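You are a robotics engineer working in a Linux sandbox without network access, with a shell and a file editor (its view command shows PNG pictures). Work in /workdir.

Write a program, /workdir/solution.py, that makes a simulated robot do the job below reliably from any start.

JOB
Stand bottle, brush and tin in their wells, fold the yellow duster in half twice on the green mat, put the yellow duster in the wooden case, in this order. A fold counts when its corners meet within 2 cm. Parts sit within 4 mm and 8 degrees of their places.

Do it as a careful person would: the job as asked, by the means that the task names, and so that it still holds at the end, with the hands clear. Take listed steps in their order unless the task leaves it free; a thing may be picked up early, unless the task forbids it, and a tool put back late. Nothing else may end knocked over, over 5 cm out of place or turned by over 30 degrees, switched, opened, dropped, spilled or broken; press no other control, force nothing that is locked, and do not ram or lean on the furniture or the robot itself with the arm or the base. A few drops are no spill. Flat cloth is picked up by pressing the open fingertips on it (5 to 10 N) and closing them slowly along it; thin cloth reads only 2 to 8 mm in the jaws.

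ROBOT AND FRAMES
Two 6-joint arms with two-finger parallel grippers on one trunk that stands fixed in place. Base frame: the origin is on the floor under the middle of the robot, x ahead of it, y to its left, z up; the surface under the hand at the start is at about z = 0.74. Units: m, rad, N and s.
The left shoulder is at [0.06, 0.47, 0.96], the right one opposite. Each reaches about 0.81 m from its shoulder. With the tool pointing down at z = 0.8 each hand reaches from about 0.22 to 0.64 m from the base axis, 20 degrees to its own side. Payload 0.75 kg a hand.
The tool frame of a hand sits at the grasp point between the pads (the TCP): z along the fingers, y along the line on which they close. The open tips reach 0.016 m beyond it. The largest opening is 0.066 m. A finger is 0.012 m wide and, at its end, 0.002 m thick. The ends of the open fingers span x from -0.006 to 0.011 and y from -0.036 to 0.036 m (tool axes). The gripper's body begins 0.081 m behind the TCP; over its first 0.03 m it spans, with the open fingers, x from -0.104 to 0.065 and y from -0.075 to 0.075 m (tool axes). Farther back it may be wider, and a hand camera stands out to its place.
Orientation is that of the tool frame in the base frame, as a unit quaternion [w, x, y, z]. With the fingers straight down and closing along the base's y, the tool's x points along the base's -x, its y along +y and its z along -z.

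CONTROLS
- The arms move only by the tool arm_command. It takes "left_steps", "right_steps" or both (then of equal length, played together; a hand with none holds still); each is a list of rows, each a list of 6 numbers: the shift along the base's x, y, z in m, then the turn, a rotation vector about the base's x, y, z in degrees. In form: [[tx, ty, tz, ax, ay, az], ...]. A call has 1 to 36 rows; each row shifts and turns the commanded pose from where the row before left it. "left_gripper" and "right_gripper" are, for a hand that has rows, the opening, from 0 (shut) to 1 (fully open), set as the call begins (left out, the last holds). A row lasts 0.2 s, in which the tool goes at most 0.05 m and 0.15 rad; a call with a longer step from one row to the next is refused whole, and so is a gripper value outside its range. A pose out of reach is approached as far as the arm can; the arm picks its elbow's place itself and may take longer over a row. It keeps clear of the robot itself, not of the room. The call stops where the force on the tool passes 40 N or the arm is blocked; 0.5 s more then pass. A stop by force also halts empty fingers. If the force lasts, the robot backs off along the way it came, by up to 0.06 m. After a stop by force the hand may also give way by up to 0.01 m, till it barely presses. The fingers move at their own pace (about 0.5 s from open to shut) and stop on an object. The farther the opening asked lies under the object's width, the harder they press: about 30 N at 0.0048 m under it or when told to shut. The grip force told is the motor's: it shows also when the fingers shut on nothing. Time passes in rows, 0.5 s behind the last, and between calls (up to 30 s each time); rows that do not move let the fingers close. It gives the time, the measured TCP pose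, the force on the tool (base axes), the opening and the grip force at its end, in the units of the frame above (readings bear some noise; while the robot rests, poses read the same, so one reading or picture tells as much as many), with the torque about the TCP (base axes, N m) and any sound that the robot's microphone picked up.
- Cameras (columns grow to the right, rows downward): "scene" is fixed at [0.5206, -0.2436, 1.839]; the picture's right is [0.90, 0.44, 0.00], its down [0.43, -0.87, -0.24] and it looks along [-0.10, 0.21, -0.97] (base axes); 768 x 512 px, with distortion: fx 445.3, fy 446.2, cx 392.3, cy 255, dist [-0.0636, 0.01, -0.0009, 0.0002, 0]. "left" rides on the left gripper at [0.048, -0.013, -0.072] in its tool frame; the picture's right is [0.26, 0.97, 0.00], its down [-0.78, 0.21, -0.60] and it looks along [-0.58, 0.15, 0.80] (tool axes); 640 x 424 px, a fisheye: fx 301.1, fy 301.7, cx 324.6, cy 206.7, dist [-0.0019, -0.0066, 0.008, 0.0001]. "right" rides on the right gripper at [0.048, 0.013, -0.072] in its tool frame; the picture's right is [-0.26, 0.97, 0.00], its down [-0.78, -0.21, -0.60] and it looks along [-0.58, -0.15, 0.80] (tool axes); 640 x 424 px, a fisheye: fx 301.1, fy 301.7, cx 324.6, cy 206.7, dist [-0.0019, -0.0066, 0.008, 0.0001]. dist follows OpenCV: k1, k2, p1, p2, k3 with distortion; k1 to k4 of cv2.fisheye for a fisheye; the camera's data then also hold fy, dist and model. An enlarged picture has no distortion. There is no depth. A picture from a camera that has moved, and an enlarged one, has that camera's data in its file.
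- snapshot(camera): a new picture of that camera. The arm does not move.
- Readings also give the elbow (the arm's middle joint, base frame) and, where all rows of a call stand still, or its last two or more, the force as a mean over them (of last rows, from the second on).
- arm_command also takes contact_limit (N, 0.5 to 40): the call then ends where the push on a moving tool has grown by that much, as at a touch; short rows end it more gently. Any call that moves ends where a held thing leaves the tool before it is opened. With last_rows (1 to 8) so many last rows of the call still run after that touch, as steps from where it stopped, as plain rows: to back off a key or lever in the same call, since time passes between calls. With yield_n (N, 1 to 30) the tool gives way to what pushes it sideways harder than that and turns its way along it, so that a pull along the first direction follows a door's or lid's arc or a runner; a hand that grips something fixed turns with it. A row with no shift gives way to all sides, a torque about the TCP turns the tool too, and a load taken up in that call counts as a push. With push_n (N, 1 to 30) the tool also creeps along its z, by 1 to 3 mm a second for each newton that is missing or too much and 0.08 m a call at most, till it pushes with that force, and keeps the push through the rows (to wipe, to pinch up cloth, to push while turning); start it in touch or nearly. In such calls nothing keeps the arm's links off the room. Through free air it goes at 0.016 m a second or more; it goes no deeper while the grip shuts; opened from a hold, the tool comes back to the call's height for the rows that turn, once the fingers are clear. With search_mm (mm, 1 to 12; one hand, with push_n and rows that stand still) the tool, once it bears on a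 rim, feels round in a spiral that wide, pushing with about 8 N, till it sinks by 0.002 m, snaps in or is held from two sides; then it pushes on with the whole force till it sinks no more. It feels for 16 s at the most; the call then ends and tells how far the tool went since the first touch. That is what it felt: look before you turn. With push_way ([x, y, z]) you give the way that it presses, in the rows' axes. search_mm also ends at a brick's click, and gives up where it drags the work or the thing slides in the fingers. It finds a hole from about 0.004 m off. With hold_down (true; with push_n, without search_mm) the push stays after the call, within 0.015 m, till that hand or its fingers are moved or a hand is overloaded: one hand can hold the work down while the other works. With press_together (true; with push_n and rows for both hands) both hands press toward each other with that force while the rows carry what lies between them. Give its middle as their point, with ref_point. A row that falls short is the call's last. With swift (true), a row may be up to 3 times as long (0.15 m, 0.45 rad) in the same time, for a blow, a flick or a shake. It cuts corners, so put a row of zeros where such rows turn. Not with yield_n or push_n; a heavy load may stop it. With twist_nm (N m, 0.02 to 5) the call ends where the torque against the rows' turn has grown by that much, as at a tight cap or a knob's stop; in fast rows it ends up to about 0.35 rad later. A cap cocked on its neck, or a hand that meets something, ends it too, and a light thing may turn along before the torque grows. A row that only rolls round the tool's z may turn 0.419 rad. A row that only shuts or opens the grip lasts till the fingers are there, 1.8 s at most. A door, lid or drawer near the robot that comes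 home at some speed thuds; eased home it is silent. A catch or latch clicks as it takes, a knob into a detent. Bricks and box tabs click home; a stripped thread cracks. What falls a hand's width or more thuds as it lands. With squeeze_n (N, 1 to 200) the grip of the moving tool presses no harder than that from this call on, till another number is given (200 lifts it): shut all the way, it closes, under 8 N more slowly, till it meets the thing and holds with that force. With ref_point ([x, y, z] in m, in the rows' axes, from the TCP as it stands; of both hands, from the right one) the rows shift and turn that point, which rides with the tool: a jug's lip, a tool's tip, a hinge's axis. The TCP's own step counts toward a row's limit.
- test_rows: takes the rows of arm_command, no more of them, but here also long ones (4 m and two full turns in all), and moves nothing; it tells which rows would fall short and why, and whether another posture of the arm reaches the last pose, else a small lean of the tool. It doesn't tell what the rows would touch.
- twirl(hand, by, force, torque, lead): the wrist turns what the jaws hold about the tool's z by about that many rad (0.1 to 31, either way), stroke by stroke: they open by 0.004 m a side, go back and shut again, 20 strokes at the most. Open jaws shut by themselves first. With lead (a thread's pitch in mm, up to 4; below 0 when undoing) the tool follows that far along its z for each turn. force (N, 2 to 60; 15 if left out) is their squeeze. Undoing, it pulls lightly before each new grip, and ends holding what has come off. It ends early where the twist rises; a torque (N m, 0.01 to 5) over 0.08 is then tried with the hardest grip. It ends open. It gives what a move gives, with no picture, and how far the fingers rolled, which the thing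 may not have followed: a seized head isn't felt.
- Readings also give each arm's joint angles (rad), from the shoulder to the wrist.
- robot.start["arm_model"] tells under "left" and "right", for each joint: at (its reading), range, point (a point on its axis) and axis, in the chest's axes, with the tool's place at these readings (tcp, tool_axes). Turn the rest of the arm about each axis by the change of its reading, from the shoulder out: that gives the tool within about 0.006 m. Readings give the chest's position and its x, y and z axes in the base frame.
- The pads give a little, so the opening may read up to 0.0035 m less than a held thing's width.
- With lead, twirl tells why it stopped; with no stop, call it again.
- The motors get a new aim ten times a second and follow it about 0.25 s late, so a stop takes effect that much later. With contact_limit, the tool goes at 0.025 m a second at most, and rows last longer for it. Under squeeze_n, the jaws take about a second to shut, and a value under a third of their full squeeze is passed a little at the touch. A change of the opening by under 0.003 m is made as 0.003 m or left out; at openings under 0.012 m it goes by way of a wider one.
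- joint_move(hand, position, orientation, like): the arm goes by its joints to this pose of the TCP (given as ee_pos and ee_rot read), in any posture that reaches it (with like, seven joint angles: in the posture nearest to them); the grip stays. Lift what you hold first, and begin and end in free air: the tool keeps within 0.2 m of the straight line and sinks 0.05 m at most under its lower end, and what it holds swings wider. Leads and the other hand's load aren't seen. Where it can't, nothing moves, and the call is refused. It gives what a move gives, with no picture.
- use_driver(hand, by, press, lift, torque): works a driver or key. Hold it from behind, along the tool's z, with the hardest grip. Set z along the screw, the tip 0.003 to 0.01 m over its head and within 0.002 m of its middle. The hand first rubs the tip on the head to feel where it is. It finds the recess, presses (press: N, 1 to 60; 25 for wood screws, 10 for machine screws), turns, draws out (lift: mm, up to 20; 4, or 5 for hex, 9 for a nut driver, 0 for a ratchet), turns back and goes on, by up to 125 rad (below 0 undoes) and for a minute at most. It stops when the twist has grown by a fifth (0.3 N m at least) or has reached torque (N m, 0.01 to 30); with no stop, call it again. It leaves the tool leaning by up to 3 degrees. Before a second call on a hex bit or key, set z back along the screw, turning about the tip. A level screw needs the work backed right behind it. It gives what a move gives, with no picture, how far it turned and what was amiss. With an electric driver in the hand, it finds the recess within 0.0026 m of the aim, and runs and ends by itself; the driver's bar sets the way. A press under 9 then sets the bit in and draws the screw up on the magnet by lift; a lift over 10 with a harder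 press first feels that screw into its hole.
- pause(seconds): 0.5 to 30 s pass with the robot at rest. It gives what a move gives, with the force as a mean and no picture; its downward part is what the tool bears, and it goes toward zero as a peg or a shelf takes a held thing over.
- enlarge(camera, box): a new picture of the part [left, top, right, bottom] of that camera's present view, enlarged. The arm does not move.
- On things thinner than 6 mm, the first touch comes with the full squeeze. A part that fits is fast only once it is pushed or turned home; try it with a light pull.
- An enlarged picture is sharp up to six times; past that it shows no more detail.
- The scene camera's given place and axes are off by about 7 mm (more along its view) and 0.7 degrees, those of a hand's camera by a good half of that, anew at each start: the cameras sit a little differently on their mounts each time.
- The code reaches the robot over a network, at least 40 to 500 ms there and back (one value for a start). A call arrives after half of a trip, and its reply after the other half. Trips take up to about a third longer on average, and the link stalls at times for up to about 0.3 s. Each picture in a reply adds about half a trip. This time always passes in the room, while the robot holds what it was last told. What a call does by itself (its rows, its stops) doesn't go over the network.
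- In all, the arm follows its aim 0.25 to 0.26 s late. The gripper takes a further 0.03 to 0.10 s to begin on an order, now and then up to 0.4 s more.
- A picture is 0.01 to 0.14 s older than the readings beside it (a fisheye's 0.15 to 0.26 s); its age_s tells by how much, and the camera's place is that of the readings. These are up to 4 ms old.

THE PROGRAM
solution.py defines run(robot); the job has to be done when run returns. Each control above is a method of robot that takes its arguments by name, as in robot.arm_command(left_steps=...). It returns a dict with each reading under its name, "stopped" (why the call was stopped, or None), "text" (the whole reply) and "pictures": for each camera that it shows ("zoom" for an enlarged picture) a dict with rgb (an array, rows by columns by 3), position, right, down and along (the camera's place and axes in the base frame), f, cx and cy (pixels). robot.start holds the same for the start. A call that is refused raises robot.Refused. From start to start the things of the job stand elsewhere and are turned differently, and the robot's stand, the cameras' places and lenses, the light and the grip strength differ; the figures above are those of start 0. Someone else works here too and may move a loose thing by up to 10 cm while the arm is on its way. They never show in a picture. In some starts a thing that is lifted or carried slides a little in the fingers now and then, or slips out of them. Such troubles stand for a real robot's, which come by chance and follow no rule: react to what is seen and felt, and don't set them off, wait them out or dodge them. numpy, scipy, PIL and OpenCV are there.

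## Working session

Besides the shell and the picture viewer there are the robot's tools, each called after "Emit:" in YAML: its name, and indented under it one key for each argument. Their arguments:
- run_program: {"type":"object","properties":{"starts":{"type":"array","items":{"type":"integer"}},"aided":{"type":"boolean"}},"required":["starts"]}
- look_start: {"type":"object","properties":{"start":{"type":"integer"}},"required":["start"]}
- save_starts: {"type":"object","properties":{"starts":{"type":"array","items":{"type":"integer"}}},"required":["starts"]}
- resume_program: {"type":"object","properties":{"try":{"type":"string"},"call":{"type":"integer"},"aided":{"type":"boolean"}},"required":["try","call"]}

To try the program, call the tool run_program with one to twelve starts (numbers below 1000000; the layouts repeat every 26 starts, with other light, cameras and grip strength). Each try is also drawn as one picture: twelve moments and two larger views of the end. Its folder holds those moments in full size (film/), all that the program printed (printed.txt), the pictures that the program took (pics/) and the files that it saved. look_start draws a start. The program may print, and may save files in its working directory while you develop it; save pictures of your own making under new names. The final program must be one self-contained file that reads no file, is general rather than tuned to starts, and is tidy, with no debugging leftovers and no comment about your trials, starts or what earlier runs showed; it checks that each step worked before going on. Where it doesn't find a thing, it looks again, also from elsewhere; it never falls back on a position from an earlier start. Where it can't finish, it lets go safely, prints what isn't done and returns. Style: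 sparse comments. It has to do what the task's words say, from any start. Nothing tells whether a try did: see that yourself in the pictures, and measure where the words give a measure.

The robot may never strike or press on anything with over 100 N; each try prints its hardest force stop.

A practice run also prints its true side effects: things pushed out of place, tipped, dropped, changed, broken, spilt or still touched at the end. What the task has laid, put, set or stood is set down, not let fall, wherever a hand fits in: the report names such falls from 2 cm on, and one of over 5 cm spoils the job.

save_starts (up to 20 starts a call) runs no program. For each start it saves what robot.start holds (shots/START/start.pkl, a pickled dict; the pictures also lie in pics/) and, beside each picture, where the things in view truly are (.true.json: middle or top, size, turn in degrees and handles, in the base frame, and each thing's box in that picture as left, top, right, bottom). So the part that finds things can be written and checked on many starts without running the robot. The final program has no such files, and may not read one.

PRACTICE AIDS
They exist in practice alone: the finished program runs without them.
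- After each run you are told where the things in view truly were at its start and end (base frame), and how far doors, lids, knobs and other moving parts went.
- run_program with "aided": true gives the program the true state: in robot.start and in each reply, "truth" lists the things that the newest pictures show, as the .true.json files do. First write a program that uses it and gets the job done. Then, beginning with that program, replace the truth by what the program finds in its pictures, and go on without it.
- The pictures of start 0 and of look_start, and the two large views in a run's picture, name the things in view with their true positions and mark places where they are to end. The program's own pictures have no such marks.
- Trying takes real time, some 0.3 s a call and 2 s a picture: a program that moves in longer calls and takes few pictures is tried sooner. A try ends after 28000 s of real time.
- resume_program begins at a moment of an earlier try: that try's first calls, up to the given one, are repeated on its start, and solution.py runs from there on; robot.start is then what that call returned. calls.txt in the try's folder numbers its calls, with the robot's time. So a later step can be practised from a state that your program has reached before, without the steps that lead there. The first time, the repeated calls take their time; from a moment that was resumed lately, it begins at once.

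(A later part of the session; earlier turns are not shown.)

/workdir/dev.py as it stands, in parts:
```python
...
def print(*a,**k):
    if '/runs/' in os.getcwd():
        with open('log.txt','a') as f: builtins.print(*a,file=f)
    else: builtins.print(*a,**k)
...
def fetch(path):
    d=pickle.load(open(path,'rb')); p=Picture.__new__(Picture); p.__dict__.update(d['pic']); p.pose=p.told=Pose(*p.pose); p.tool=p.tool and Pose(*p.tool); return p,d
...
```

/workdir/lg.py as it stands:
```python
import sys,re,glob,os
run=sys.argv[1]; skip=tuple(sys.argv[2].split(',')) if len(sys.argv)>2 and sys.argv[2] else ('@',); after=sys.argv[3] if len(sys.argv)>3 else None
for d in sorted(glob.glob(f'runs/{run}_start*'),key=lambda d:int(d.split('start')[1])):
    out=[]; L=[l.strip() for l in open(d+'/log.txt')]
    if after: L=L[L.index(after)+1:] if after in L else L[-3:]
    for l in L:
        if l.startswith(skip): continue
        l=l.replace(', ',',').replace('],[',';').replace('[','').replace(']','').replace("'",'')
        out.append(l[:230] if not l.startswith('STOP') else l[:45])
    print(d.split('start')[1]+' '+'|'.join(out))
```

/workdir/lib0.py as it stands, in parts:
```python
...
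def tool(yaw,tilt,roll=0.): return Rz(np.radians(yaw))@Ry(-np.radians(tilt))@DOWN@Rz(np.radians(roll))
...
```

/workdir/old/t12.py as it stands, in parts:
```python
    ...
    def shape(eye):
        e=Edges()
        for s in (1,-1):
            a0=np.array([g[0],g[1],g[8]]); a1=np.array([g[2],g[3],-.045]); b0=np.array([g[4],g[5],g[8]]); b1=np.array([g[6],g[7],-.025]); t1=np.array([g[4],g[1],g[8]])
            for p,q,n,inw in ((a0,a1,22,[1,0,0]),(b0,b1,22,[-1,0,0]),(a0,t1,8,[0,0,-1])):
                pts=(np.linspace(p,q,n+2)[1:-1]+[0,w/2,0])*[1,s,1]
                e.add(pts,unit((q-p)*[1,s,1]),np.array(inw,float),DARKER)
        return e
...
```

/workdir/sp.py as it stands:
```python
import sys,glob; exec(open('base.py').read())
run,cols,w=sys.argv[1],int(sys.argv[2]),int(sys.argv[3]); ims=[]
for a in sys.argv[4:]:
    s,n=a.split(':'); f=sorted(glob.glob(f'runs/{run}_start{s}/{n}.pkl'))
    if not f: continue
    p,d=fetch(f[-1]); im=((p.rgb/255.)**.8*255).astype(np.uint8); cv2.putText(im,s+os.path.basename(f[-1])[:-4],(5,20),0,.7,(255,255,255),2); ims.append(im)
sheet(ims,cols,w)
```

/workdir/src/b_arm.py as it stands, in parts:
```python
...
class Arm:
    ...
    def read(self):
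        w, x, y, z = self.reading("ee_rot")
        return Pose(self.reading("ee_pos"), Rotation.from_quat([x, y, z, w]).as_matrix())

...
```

```bash
cd /workdir && for r in 083 084 085 086 087 088 089 090 092 094 095 096 097 098 099 100 101 102 103 104 105 106 107 108 109 110 111 112 114 115 116 117 118 119 120 121; do echo -n "$r: "; python3 lg.py $r 'land,astride,STOP,scoop,Z' | sed 's/[0-9]*:-\?[0-9.]*:-\?[0-9]*[!?]* //g' | cut -c1-420; done; cat e46.py | cut -c1-300; python3 lg.py 123 'land,astride,blunt,stair,dep,G ,pin,off,moved,at ,STOP,scoop,below,h1,e1,up2,shift,held,e2,iron,wall,case' | cut -c1-400
```

```text
083: 2 0 2,10,0;22,22,1;16,23,2 max 31/31|(-60,-55) (-7,-12) 6.3 tip -3,-12 0,0;0,-1;1,-13;0,0 max 30|(-60,-60) (-7,-12) 7.5 tip -5,-12 1,-1;-4,-6;-4,-5;1,-1 max 23|(-30,-30) (7,12) 4.3 tip 6,12 3,7;5,9;7,7;3,7 max 25|(-35,-30) (12,0) 4.9 tip 13,-1 0,0;3,0;12,-4;0,0 max 28|(-70,-30) (-12,0) 6.4 tip -15,-1 -1,0;-11,1;-18,5;-1,1 max 21|(-30,-70) (0,-12) 4.0 tip 2,-12 3,-3;13,-18;14,-21;1,-1 max 30|(-30,-30) (0,12) 5.0 tip -
084: 2 0 2,0;6,-3;-9,16
085: 2 1 17,-15;14,-22;-8,7
086: 2 2 53,-56;46,-82;10,-22
087: 2 3 4,-2;7,-4;-7,17
088: 2 4 2,-1;5,-3;-12,20
089: 2 0 2,10,0;22,22,1;16,23,2 max 31/31|-3,1,0|shut 4,8,1;25,15,2;19,18,4 max 29/29|up 0,6,1;18,9,4;9,12,5 max 20/20|turned -2,3,0;14,2,5;5,5,6 max 16/17|CASE -8,31,0;11,27,0;6,31,0 max 32/32
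090: 0 0 6,7,4;-2,9,14;0,1,8 max 9/17|-3,-4,0|shut 11,5,4;1,5,19;4,-2,13 max 12/20|up 10,4,4;-3,3,14;-2,-9,7 max 17/18|turned 8,7,4;-4,0,11;-2,-11,6 max 21/21|CASE 8,9,5;-4,3,14;0,-7,7 max 17/17
092: 29 0 0,5,0;15,-4,2;10,-8,3 max 18/18|shut 2.6 7,-6,13;22,-8,11;17,-6,16 max 24/26|up 7,-4,13;24,-11,9;16,-8,14 max 26/28|turned 7,-3,15;24,-10,10;16,-6,16 max 26/28|in 8,-3,15;22,-1,10;10,2,17 max 22/24|CASE -1,10,1;16,5,9;7,6,11 max 18/19
094: 2 V (0.026,0.17,0.004)|lean 0.21|shut 2.9 5,4,14;12,-8,17;6,-7,21 max 14/23|end 2,10,6;9,1,9;1,3,11 max 11/12
095: 2 V (0.026,0.08,0.004)|lean 0.11|shut 3.0 8,-2,14;9,-4,14;-12,-9,30 max 22/34|end 2,9,10;7,4,10;-7,6,14 max 14/17
096: 2 V (0.026,0,0.004)|lean 0.03|shut 2.1 -1,6,10;-3,-4,13;-8,-4,16 max 13/19|end 8,8,4;-24,88,4;-31,86,5 max 92/92
097: 2 V (0.036,0.08,0.004)|lean 0.11|shut 2.1 2,9,6;2,2,10;-1,3,13 max 9/13|end 10,11,0;-27,103,4;-32,103,6 max 108/108
098: 2 V (0.026,0.3,0.004)|lean 0.34|shut 2.7 -1,5,5;7,-6,10;0,-7,12 max 14/15|end -22,80,5;-16,73,6;-26,75,8 max 83/83
099: 2 V (0.026,0.1,0.004,0.5)|lean 0.14|shut 2.3 4,6,7;8,-4,9;2,-4,13 max 10/14|end 5,9,7;8,-1,8;1,1,12 max 11/12
100: 2 V (0.026,0.17,0.004)|lean 0.20|shut 2.7 5,-1,15;8,-5,11;-2,-5,14 max 9/16|end 3,10,5;6,1,8;-2,1,9 max 10/11
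101: 2 V (0.026,0.1,0.004)|lean 0.13|shut 1.9 5,8,8;5,-2,17;-2,-3,19 max 12/19|end 13,8,4;-17,90,7;-24,89,9 max 93/93
102: 2 V (0.034,0.12,0.004)|lean 0.15|shut 2.9 6,1,13;8,-6,11;0,-6,13 max 10/15|end 3,10,6;7,0,7;-2,0,8 max 11/12
103: 2 V (0.026,0.14,0.004,0.4)|lean 0.17|shut 2.5 5,8,7;10,-6,13;1,-5,16 max 14/17|end 5,11,5;8,2,8;-2,3,9 max 12/13
104: 2 V (0.026,0.17,0.004)|lean 0.21|shut 6.7 4,9,2;8,-1,11;1,1,13 max 11/14|end 1,11,6;5,3,9;-6,6,10 max 11/13
105: 2 V (0.026,0.1,0.004)|lean 0.14|shut 6.3 4,8,4;10,-1,12;4,-1,14 max 11/16|end 3,9,7;9,1,9;1,2,10 max 10/12
106: 2 V (0.034,0.12,0.004)|lean 0.15|shut 2.1 3,7,5;7,-6,6;-4,3,17 max 14/18|end 7,11,3;12,9,4;-27,86,27 max 91/95
107: 2 V (0.026,0.14,0.004,0.4)|lean 0.17|shut 3.2 3,10,3;7,-3,11;0,-4,13 max 14/17|end -23,86,5;-20,80,6;-29,81,7 max 89/89
108: 2 V (0.026,0.17,0.004)|t: 164.1|left_ee_pos: 0.5114,0.1273,0.7593|left_ee_rot: 0.012,-0.291,0.953,-0.089|left_force: -2.7,1.6,2.8|left_mean force: -14.56,12.18,12.71|left_wrist_torque: -0.15,-0.09,0.05|left_grip_width: 0.0167|left_grip_force: 1.5|left_joint angles: 0.618,0.901,0.0,1.171,0.112,0.916,1.148|left_elbow: 0.2821,0.3119,1.0998|right_ee_pos: 0.3049,-0.5,0.9844|right_ee_rot: 0.013,-0.143,0.99,-0.003|right_for
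109: 2 V (0.026,0.17,0.004)|lean 0.21|shut 2.7 5,8,8;14,-2,10;8,-1,13 max 14/17|end 2,11,6;10,0,9;2,3,13 max 14/14
110: 2 V (0.026,0.1,0.004)|lean 0.13|shut 2.9 5,4,13;10,-2,13;6,-4,16 max 10/17|end 2,10,7;10,3,8;1,2,12 max 10/13
111: 2 V (0.034,0.12,0.004)|lean 0.17|shut 2.7 5,3,14;10,-15,18;-16,-10,38 max 27/43|end 3,9,9;11,-3,11;-4,8,24 max 19/26
112: 2 V (0.02,0.15,0.004)|lean 0.19|shut 2.9 6,2,14;11,-5,16;5,-5,20 max 12/21|end 3,11,6;7,4,8;1,3,10 max 11/13
114: 2 V 0.002 0 0.045|0 1,10,3;4,1,5;-4,1,6 max 10/10|(0,15) -1,15 F10 -3,15;-3,15;-3,16;-3,15|(0,-15) 1,-15 F5 1,1;1,-3;6,-16;0,0|(0,-15) 0,-15 F5 0,-1;1,-10;1,-8;0,0|(0,15) -1,15 F9 -4,14;-3,17;-1,14;-3,12|(-15,0) -15,0 F7 0,0;-6,2;-12,5;0,0|(15,0) 14,-2 F9 4,0;11,-2;12,-3;3,1|(15,0) 15,1 F4 6,1;7,4;11,4;5,1|(-15,0) -22,-1 F5 -1,1;-6,1;-16,2;0,0|end 2,10,5;4,-3,9;-8,-14,6 max 26/26
115: 2 V {}|G -1,-3|st 1,3,11;12,6,1|C 1,2|lean 0.08 W 0.0 -3,-7|shut 0,0,-1;4,-2,-1;19,-4,0;0,0,0|up 2,12,0|held 1,3,10;-271,5,0;-273,-6,0 max 274/274|D 0,0 tip 0,0,9|e2 1,3,10;-271,5,0;-273,-6,0 max 274/274|pin 0,-2,0 12.9,-13.3,7.0|iron 5,2,5;-271,8,0;-273,-4,0 max 278/278
116: 2 V {lean: 0,fwd: 0.15}|G -1,-3|st 1,3,11;12,6,1|C 1,2|lean 0.00 W 4.0 -4,-7|shut -4,5,-5;-6,-14,12;-1,-5,0;-3,1,0|up 10,7,2|held 0,7,6;-276,-1,2;-287,-8,0 max 287/287|D -3,1 tip 0,0,9|e2 0,7,6;-276,-1,2;-287,-8,0 max 287/287|pin 1,-2,0 13.1,-13.2,7.2|iron -1,9,5;-276,-1,2;-288,-8,0 max 288/288
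117: 2 V {lean: 0.03,fwd: 0.15,depth: 0.03}|G -1,-3|st 1,3,11;12,6,1|C 1,2|lean 0.03 W 3.4 -2,-6|shut -3,4,-5;10,-18,30;14,-16,15;-3,1,0|up 7,7,21|held 2,10,7;-18,-5,31;-41,-17,21 max 51/53|D -2,0 tip -1,3,6|e2 3,11,5;15,-1,10;9,-7,17 max 18/22|pin 1,-2,-1 11.8,-12.2,7.8|iron 2,12,5;16,1,7;13,-5,8 max 20/20
118: 2 V {lean: -0.04,fwd: 0.15,depth: 0.03}|G -1,-3|st 1,3,11;12,6,1|C 1,2|lean 0.04 W 0.4 -1,-8|shut -3,1,-4;-5,-13,3;0,-1,0;-2,1,0|up 11,0,2|held 1,3,7;-278,-6,2;-289,-6,0 max 290/290|D -2,1 tip 1,0,8|e2 1,3,7;-278,-6,2;-289,-6,0 max 290/290|pin 1,-1,-2 12.6,-11.7,4.2|iron 2,6,3;-277,-6,2;-289,-7,0 max 291/291
119: 2 V {}|G -1,-3|st 1,3,11;12,6,1|C 1,2|P L-0.01 W 1.1 -3,-5|shut 0,0,-1;4,-1,-1;7,-4,0;0,0,0|up 13,12,0|held 2,2,8;-272,4,0;-286,-8,0 max 288/288|D 0,0 tip 0,1,8|e2 4,3,7;-272,4,0;-286,-8,0 max 289/289|pin 0,-1,0 8.4,-8.8,3.8|iron 5,2,4;-268,0,0;-281,-12,0 max 286/286
120: 2 V {lean2: 0.02,depth: 0.035,aside: 0.055}|G -1,-5|st 1,3,11;12,6,1|C 1,2|P L0.02 W 2.3 -1,-5|shut 0,0,-1;4,-10,4;7,-18,11;0,0,0|up 15,20,12|held 4,1,11;-4,-29,10;-57,-16,3 max 63/63|D 0,0 tip 0,0,7|e2 6,3,6;-2,-13,11;-6,-20,22 max 26/31|pin 0,0,-1 10.7,-11.9,5.5|iron 8,5,4;1,-9,12;-3,-18,12 max 25/26
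121: 2 V {lean2: -0.03,push: 0.01,depth: 0.035}|G -1,-3|st 1,3,11;12,6,1|C 1,2|P L-0.04 W 2.3 -2,-9|shut 0,0,-1;4,-25,10;8,-3,0;0,0,0|up 30,-18,48|held 3,2,11;-57,-16,20;-136,49,0 max 147/147|D 0,0 tip 1,-1,8|e2 4,3,9;-45,-2,8;-135,51,0 max 147/147|pin 1,0,0 11.7,-11.7,2.5|iron 2,7,7;-64,-2,1;-138,49,0 max 147/147
def run(robot):
    rig=resumed(robot); d=Duster(rig); L,R=rig.arms; rig.where=[.45,.05,TABLE]; V=variant()
    yaw,k=d.overview(d.HEM+flat(d.YAW)*.1,.22).box(d.YAW)
    a=[dict(),dict(lean2=.02,depth=.035,aside=.055),dict(lean2=-.03,push=.01,depth=.035),dict(lean=0,depth=.036,fwd=.15)][V%4]; print('V',a)
    G,s,v=fold2(d,k[1],k[0],**a); m=G+(v-s)*.065
    d.smooth(G,unit(s-v)); gaps(rig,'iron',heading(s),ALL)
    rig.aside(); keep(rig.look(cube(m,[.11,.11,0])),'mat',true=rig.true)
0 V 1|F -3,12|tip -26,-44,30|MAT -3,-5,3;-8,9,6;-7,6,6 max 15/16|shut 6.7 -3,-4,3;-9,10,9;-32,26,3 max 42/42|in 2.2 24,22,1;21,31,7;-2,51,1 max 51/51|CASE 24,23,0;22,32,6;-3,51,0 max 51/51|-128,48
2 V 0|F None|tip -16,-27,33|MAT -12,5,1;4,9,6;-5,14,7 max 17/18|shut 6.3 -10,5,0;0,9,6;-6,15,7 max 16/17|in 4.4 18,5,12;23,1,10;28,7,13 max 29/31|CASE 18,5,12;24,1,11;28,7,14 max 29/32|-89,80
3 V 1|F None|tip -19,-29,32|MAT 16,-3,3;6,7,16;-4,-3,5 max 20/20|shut 2.0 17,-1,2;11,10,13;-16,10,8 max 36/36|in 1.7 -96,-83,3;-48,-127,18;-20,50,0 max 179/180|CASE -96,-83,4;-48,-127,18;-20,50,1 max 179/180|-110,46
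5 V 0|F -11,17|tip -40,-43,30|MAT -7,0,1;9,10,8;-3,16,2 max 18/20|shut 3.7 -7,2,0;1,11,9;-8,18,2 max 20/20|in 2.6 18,0,2;17,3,8;12,12,3 max 18/19|CASE 18,0,2;17,3,8;12,12,3 max 18/19|-94,67
7 V 2|F None|tip -20,-27,31|MAT 6,1,7;-3,13,12;-6,3,8 max 14/18|shut 3.4 7,3,8;-5,12,10;-10,1,8 max 17/17|in 2.8 0,9,5;-10,21,6;-22,15,7 max 27/28|CASE 0,10,5;-10,21,6;-21,17,7 max 27/28|55,-39
10 V 2|F -1,14|tip -12,-20,37|MAT 0,1,1;-3,15,7;-3,10,6 max 15/16|shut 2.9 1,0,2;-8,10,7;-5,6,6 max 14/15|in 2.6 -1,0,3;-10,14,5;-13,14,6 max 19/20|CASE 0,0,3;-10,14,5;-12,14,6 max 18/19|59,-57
13 V 2|F None|tip -16,-21,30|MAT 5,4,1;6,12,12;5,-5,8 max 17/18|shut 3.2 3,5,1;0,10,14;4,-4,9 max 15/17|in 2.5 -1,8,1;-4,16,13;-7,3,10 max 16/21|CASE -1,8,1;-4,16,13;-7,3,10 max 16/21|41,-69
22 V 0|F -3,9|tip -22,-21,32|MAT -4,1,0;6,8,9;-1,2,7 max 12/15|shut 5.0 -4,1,0;-1,10,8;-11,10,8 max 15/17|in 2.5 14,-5,1;20,5,8;-5,25,1 max 35/35|CASE 15,-5,1;20,5,9;-6,26,1 max 37/37|-100,37
28 V 1|F None|tip -26,-35,33|MAT 4,8,0;8,2,4;6,4,5 max 9/9|shut 2.9 4,7,0;6,2,3;3,6,5 max 8/9|in 2.6 17,20,0;26,16,12;16,32,1 max 36/36|CASE 17,20,0;27,16,12;18,33,1 max 38/38|-97,64
29 V 0|F None|tip -19,-30,37|MAT 8,-1,1;0,4,9;-3,-5,5 max 11/12|shut 2.3 9,-3,2;-2,-5,10;-6,-13,7 max 18/19|in 2.3 17,6,1;23,-16,9;10,4,2 max 28/29|CASE 18,6,1;23,-16,9;10,4,2 max 28/29|-89,56
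36 V 1|F -4,15|tip -18,-22,32|MAT 14,-2,4;1,6,12;2,-8,8 max 15/17|shut 2.0 16,-2,4;4,6,12;2,-6,8 max 16/17|in 1.6 -115,-46,-3;-109,-97,-2;12,-22,28 max 146/146|CASE -115,-48,-1;-109,-99,-1;14,-22,27 max 147/148|-40,76
39 V 2|F None|tip -20,-22,31|MAT 3,2,0;2,10,11;-2,0,6 max 11/15|shut 8.8 4,3,0;1,11,11;-3,1,7 max 11/16|in 2.9 2,3,1;-4,12,9;-11,7,8 max 14/16|CASE 2,3,1;-4,12,9;-10,7,8 max 13/16|47,-59
```

```bash
cd /workdir && cat e47.py | cut -c1-300; grep -n -A22 "def swivel" old/f_cloth_122.py; python3 lg.py 122 'land,astride,blunt,stair,dep,G ,pin,off,moved,at ,STOP,scoop,below,h1,e1,up2,shift,held,e2,wall,case' | cut -c1-500; cat e45.py | cut -c1-250
```

```text
def fix(d,G,s,v):
    rig=d.rig; L=rig.left; out=unit(s-v); way=np.cross(UP,out)
    for i in range(2):
        k=true_corners(rig); e=(k[[0,3]].mean(0)-k[1:3].mean(0))
        if i==0:
            rig.travel({L:L.reach(G+(v-s)*.03+UP*.08,tool_axes(heading(v-s),.1))},grips={L:FULL_OPEN},rest=1); keep(L.look(),'top',true=k,G=G,s=s,v=v)
            rig.aside(); keep(rig.look(cube(G+(v-s)*.065,[.1,.1,0])),'topz',true=k,G=G,s=s,v=v)
        if abs(e@way)<.005: break
        d.swivel(G,out,np.clip(e@way,-.03,.03)); k1=true_corners(rig); print('sw',mm(e,heading(out))[:2],[mm(x,heading(out))[:2] for x in k1-k]); gaps(rig,'fix',heading(s),ALL)
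Duster.fix=fix
def run(robot):
    rig,b=cloth_ready(robot); d=Duster(rig); L,R=rig.arms; b.see_case(); d.V=[2,3,10,22,0,13,5,28,7,29,36,39,48,16,25,8,24,6,14,34].index(START); print('V',d.V%2)
    yaw,k=d.overview(np.array([.5,-.17,TABLE]),.33).box(0)
    below,yaw=d.first_fold(k,yaw)
    yaw,k=d.overview((below[L]+below[R])/2+flat(yaw)*.06,.22).box(yaw)
    G,s,v=d.second_fold(k[1],k[0]); m=G+(v-s)*.065
    o=d.overview(m,.12); gaps(rig,'MAT',heading(s),ALL); keep(rig.look(cube(m,[.11,.11,0])),'mat',true=rig.true)
    yaw,k=o.box(heading(s)); rig.where=[.45,.3,TABLE]
    d.stow(k[3],flat(yaw),flat(yaw-np.pi/2),b.case); rig.park(L); rig.travel({R:Pose([.35,-.1,.9],tool_axes(.5))}); keep(rig.look(cube(b.case.p,[.17,.17,0])),'case')
349:    def swivel(self, corner, out, by):
350-        """Turn the top layers about the far corner with a fingertip."""
351-        rig, arm, way = self.rig, self.rig.left, np.cross(UP, out)
352-        pose = arm.reach(corner - out * 0.04 + way * -by / 2 + UP * 0.004, tool_axes(heading(-out)))
353-        rig.travel({arm: pose + UP * 0.06}, grips={arm: 0})
354-        rig.land({arm: pose}, {arm: 0.0015})
355-        goal = arm.tip + way * by * 0.85
356-        for _ in range(4):
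357-            left = (goal - arm.tip) * [1, 1, 0]
358-            if norm(left) > 0.0015:
359-                rig.nudge({arm: left}, int(norm(left) / 0.004) + 1)
360-        rig.lift([arm], 0.06)
361-
362-    def smooth(self, corner, out):
363-        """One fingertip pins the layers while the other strokes their tips outward."""
364-        rig, arm = self.rig, self.rig.left
365-        pin = corner - out * 0.055
366-        pose = self.clamp(pin + UP * 0.004, -out, 0.013, -0.09)
367-        rig.travel({arm: pose + UP * 0.06}, grips={arm: 0.013})
368-        rig.land({arm: pose}, {arm: 0.002})
369-        pin = arm.tip - out * arm.width / 2
370-        for opening in np.linspace(0.013, 0.064, 7)[1:]:
371-            ahead = (pin - arm.tip) @ out + opening / 2
0 V 0|F -2,13|tip -30,-52,31|iron 5,-12,0;0,16,3;0,16,4 max 28/29|sw -14,-17 -1,-11;0,-14;1,-17;0,-1|fix 11,-19,0;9,7,6;12,6,6 max 26/27|sw -15,-8 -2,-4;0,-7;0,-7;0,-1|fix 12,-23,0;13,2,5;16,1,4 max 26/26|MAT 12,-23,0;13,4,2;16,4,2 max 27/27|shut 7.7 15,-20,1;15,4,0;20,2,0 max 25/26|up3 0.06 1,8,28,1|in -12,-21,-11;20,50,-6;-9,172,-6 max 193/193|CASE -12,-21,-11;20,50,-6;-9,173,-6 max 194/194
2 V 0|F None|tip -31,-43,34|iron 0,0,1;10,-5,11;1,9,12 max 17/17|MAT -1,-1,1;11,-5,9;2,9,12 max 17/17|shut 1.3 0,1,1;13,-4,7;11,2,7 max 14/16|shut 4.9 -1,-3,0;16,-9,8;14,-6,19 max 18/25|up3 0.00 24,21,35,21|in 5,-10,0;20,-20,7;16,2,10 max 28/29|CASE 3,-11,0;18,-21,9;12,7,3 max 29/29
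3 V 1|F None|tip -20,-26,31|iron 2,-2,1;-3,-3,11;-11,-4,11 max 13/17|MAT 3,-3,1;-3,-3,9;-11,-4,9 max 14/16|shut 3.3 5,-2,3;-2,-2,12;-7,1,20 max 13/21|up3 0.41 4,28,50,1|in 12,-3,2;-21,190,16;-30,195,32 max 203/205|CASE 12,-3,2;-22,195,10;-27,202,16 max 209/209
5 V 0|F -4,3|tip -30,-27,27|iron 22,-10,10;-4,9,13;-17,0,5 max 41/41|sw 8,-22 0,0;-1,-3;-2,-18;0,0|fix 22,-10,10;-2,6,13;-6,-14,6 max 29/29|sw 10,-12 0,-7;-2,-15;-2,-19;0,0|fix 27,-16,7;7,-6,15;6,-28,6 max 31/32|MAT 27,-17,9;6,-1,14;5,-26,7 max 32/33|shut 3.2 29,-8,7;4,-6,27;11,-18,7 max 30/32|up3 0.34 9,56,35,1|in 23,4,3;-43,196,39;-24,198,8 max 203/206|CASE 23,4,3;-46,216,16;-30,198,6 max 223/223
7 V 0|F None|tip -17,-27,33|iron -2,1,0;10,15,8;1,10,7 max 18/20|MAT -2,1,0;8,15,8;0,10,7 max 17/19|shut 2.0 0,-1,1;9,7,15;-1,6,19 max 12/20|shut 2.0 2,-5,1;11,5,16;4,5,19 max 13/20|shut 6.8 2,-6,0;15,6,9;10,7,10 max 17/20|up3 0.00 19,35,39,21|in 10,2,1;5,53,13;-4,55,22 max 55/59|CASE 10,1,0;0,58,7;-11,58,9 max 60/61
10 V 0|F -6,17|tip -15,-22,32|iron -10,5,5;3,-2,8;0,-4,8 max 15/15|sw -1,9 0,4;0,7;1,9;0,2|fix -11,7,5;0,1,11;-4,3,9 max 13/14|MAT -11,9,4;-1,3,9;-7,8,7 max 14/15|shut 2.9 -10,5,2;-2,0,12;-10,5,19 max 11/22|up3 0.62 5,11,61,1|shut 8.0 -5,1,5;1,-3,13;-5,8,17 max 13/20|up3 0.47 37,39,51,1|in -4,200,-5;2,198,-3;-3,201,16 max 201/202|CASE -4,203,-13;3,199,-7;-4,215,-7 max 215/215
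13 V 1|F None|tip -15,-17,30|iron -12,4,1;2,5,8;-5,7,4 max 14/15|MAT -13,4,1;1,5,10;-7,10,3 max 14/16|shut 5.0 -10,3,1;4,0,10;-9,3,11 max 14/17|up3 0.37 4,37,39,1|in 4,-2,16;-20,199,14;-28,195,18 max 202/202|CASE 4,-2,15;-20,200,11;-28,203,8 max 208/208
22 V 1|F -1,11|tip -17,-12,30|iron 9,1,1;5,14,18;2,6,4 max 15/24|sw -6,-7 1,0;-1,-7;-1,-7;0,0|fix 9,2,1;9,9,18;6,0,5 max 12/22|MAT 9,1,1;9,9,19;6,2,5 max 12/23|shut 1.6 9,0,1;11,3,16;10,0,6 max 11/20|shut 6.1 10,1,0;15,2,15;15,-5,3 max 16/21|up3 0.37 2,37,24,1|in 13,-2,2;-15,185,5;-25,175,6 max 189/189|CASE 13,-2,2;-17,189,1;-17,185,-10 max 193/193
28 V 1|F None|tip -26,-41,35|iron -5,2,0;9,-3,4;5,-3,6 max 15/15|sw -4,9 0,5;0,9;1,9;-1,4|fix -5,3,0;6,2,6;3,2,7 max 11/13|MAT -4,3,0;6,2,5;2,5,6 max 10/11|shut 1.8 -3,4,3;1,1,22;-5,3,27 max 6/28|shut 3.0 -3,4,2;0,-2,23;-11,0,27 max 11/29|up3 0.01 1,48,52,1|in 8,-1,6;-32,183,21;-32,174,24 max 188/188|CASE 8,-1,6;-32,198,-6;-39,207,-6 max 213/213
29 V 1|F None|tip -19,-33,33|iron 12,-2,2;1,-12,17;-2,-21,7 max 23/24|sw 15,7 1,5;3,6;3,10;1,3|fix 10,-1,2;1,-9,14;-5,-16,9 max 21/22|MAT 10,-1,1;1,-8,13;-5,-16,8 max 21/22|shut 2.0 14,0,1;4,-25,14;-12,-28,24 max 38/45|shut 2.3 16,0,1;7,-10,15;-4,-11,20 max 22/29|up3 0.41 1,44,49,1|in 27,1,18;-22,187,25;-33,184,30 max 192/193|CASE 26,0,18;-23,193,12;-37,195,18 max 205/205
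36 V 0|F -6,14|tip -21,-27,34|iron -5,10,5;6,4,4;-1,3,5 max 12/12|MAT -5,10,3;6,4,5;-2,6,6 max 12/12|shut 6.2 3,-7,11;10,-9,13;-3,9,25 max 22/27|up3 0.00 29,30,51,21|in 2,-10,14;8,-12,16;-1,2,32 max 17/32|CASE -5,9,9;6,6,9;-6,19,14 max 20/24
39 V 1|F None|tip -20,-28,32|iron 13,-3,4;1,6,9;-2,-2,6 max 15/16|sw 2,-8 1,0;0,-1;1,-3;0,1|fix 14,-3,5;3,5,10;1,-4,6 max 15/15|sw 2,-5 0,0;-2,-2;0,-3;0,0|fix 14,-3,5;3,3,12;3,-6,5 max 15/15|MAT 15,-4,2;3,5,10;3,-5,5 max 16/17|shut 1.9 16,-2,4;1,3,16;5,2,14 max 16/19|shut 4.0 16,-2,1;3,-1,16;2,-1,18 max 16/22|up3 0.61 2,44,47,1|shut 2.1 17,-3,1;3,-1,13;4,0,15 max 18/20|up3 0.48 2,38,42,1|in 14,1,2;-11,173,-13;-14,176,-5 max 177/177|CASE 15,1,2;-11,179,-21;-11,179,-20 max 179/181
def drag(d,point,move,out,press,width=0.0):
    rig,arm=d.rig,d.rig.left
    pose=arm.reach(point+UP*.004,tool_axes(heading(-out)),width)
    rig.travel({arm:pose+UP*.06},grips={arm:width})
    rig.land({arm:pose},press); t0=arm.tip
    for _ in range(4):
        left=(t0+move-arm.tip)*[1,1,0]
        if norm(left)<.0015: break
        rig.nudge({arm:left},int(norm(left)/.004)+1,1)
    got=arm.tip-t0; F=arm.reading('force')
    rig.lift([arm],.06); return got,F
def run(robot):
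    rig=resumed(robot); d=Duster(rig); L,R=rig.arms; rig.where=[.45,.15,TABLE]; V=variant()
    yaw,k=d.overview(np.array([.5,.08,TABLE]),.15).box(.5); s,v=flat(yaw),flat(yaw-np.pi/2); out=unit(s-v); G=k[3]
    press,width,back=[(.002,0,.045),(.002,.04,.05),(.0015,0,.03)][V%3]; print('V',press,width,back)
    k0=true_corners(rig).copy(); gaps(rig,'0',yaw,ALL)
    for i,(a,b) in enumerate([(0,15),(0,-15),(0,-15),(0,15),(-15,0),(15,0),(15,0),(-15,0)]):
        got,F=drag(d,G-out*back,(s*a-v*b)/1e3,out,press,width)
        k1=true_corners(rig).copy(); print((a,b),mm(got,yaw)[:2],'F%.0f'%F[2],[mm(x,yaw)[:2] for x in k1-k0]); k0=k1
        if i in (0,2,4,6): keep(L.look(),f'h{i}'); rig.aside(L); keep(rig.look(cube(k.mean(0),[.11,.11,0])),f'm{i}',true=k1)
    gaps(rig,'end',yaw,ALL)
```

```bash
cd /workdir && grep -n "end = target" old/123/f_cloth.py; ls runs/124_start7/*.pkl | tr '\n' ' ' | sed 's/runs.124_start7.//g'; cat > t23.py <<'E'
exec(open('base.py').read())
for f in sorted(glob.glob('runs/124_start7/brush*_see.pkl'))[3:14]:
    p,d=fetch(f); print(f[-15:],p.q.round(2),p.tool.p.round(3),p.tool.R[:,2].round(2),p.tool.R[:,0].round(2),np.round(d['near'][0],3))
E
python3 t23.py; python3 sp.py 124 4 400 7:brush17_see 7:brush18_see 7:brush19_see 7:brush20_see 7:brush21_see 7:brush22_see 7:brush23_see 7:brush24_see; python3 - <<'E'
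import cv2,numpy as np
a=cv2.imread('/workdir/v/a.png'); b=cv2.imread('/workdir/runs/125_start32/film.png')[600:,:640]; b=cv2.resize(b[150:400,200:640],None,fx=2.5,fy=2.5,interpolation=cv2.INTER_CUBIC)
c=np.zeros((b.shape[0],a.shape[1],3),np.uint8); c[:,:b.shape[1]]=b; cv2.imwrite('/workdir/v/a.png',np.vstack([a,c]))
E
```

```text
bottle01_see.pkl bottle02_see.pkl bottle03_see.pkl bottle04_see.pkl bottle05_see.pkl bottle06_see.pkl bottle07_see.pkl bottle08_see.pkl bottle09_see.pkl bottle10_over.pkl bottle11_over.pkl bottle12_over.pkl bottle13_well.pkl brush14_see.pkl brush15_see.pkl brush16_see.pkl brush17_see.pkl brush18_see.pkl brush19_see.pkl brush20_see.pkl brush21_see.pkl brush22_see.pkl brush23_see.pkl brush24_see.pkl brush25_see.pkl brush26_see.pkl brush27_see.pkl brush28_see.pkl brush29_over.pkl brush30_over.pkl brush31_over.pkl brush32_well.pkl locate0.pkl upsetbottle6.pkl upsetbrush10.pkl upsetbrush13.pkl brush17_see.pkl [-0.7   0.28  1.78  0.39  1.17  1.31] [0.407 0.263 0.902] [ 0.19  0.28 -0.94] [0.52 0.78 0.34] [0.422 0.322 0.755]
brush18_see.pkl [-0.62  0.44  1.87  0.47  0.92  1.27] [0.427 0.288 0.816] [ 0.19  0.28 -0.94] [0.53 0.77 0.34] [0.425 0.322 0.755]
brush19_see.pkl [-0.57  0.56  1.9   0.54  0.76  1.21] [0.435 0.307 0.76 ] [ 0.19  0.28 -0.94] [0.53 0.78 0.34] [0.424 0.322 0.753]
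brush20_see.pkl [-0.7   0.26  1.74  0.32  1.14  0.03] [0.413 0.244 0.916] [ 0.2   0.19 -0.96] [-0.66  0.75  0.01] [0.407 0.343 0.78 ]
brush21_see.pkl [-0.47  0.66  1.44  0.02  1.74  0.14] [0.387 0.306 0.852] [-0.56  0.29 -0.78] [-0.64  0.45  0.62] [0.409 0.348 0.78 ]
brush22_see.pkl [-0.49  0.7   1.43  0.09  1.66  0.11] [0.4   0.305 0.831] [-0.48  0.35 -0.81] [-0.66  0.46  0.59] [0.408 0.349 0.777]
brush23_see.pkl [-0.51  0.94  0.8   0.27  2.08  0.41] [0.477 0.287 0.885] [-0.41  0.5  -0.76] [-0.5   0.58  0.65] [0.455 0.355 0.78 ]
brush24_see.pkl [-0.47  1.03  0.74  0.3   2.01  0.48] [0.5   0.301 0.846] [-0.39  0.49 -0.78] [-0.48  0.61  0.63] [0.459 0.358 0.78 ]
brush25_see.pkl [-0.43  1.03  0.96  0.31  1.79  0.45] [0.493 0.332 0.785] [-0.39  0.5  -0.78] [-0.49  0.61  0.63] [0.459 0.357 0.78 ]
brush26_see.pkl [-0.3   0.26  1.73  0.02  1.14  1.55] [0.458 0.347 0.91 ] [ 0.03 -0.   -1.  ] [0.26 0.96 0.  ] [0.46 0.35 0.74]
brush27_see.pkl [-0.27  0.42  1.84  0.01  0.9   1.61] [0.453 0.359 0.818] [-0. -0. -1.] [ 0.29  0.96 -0.  ] [0.458 0.362 0.74 ]
```

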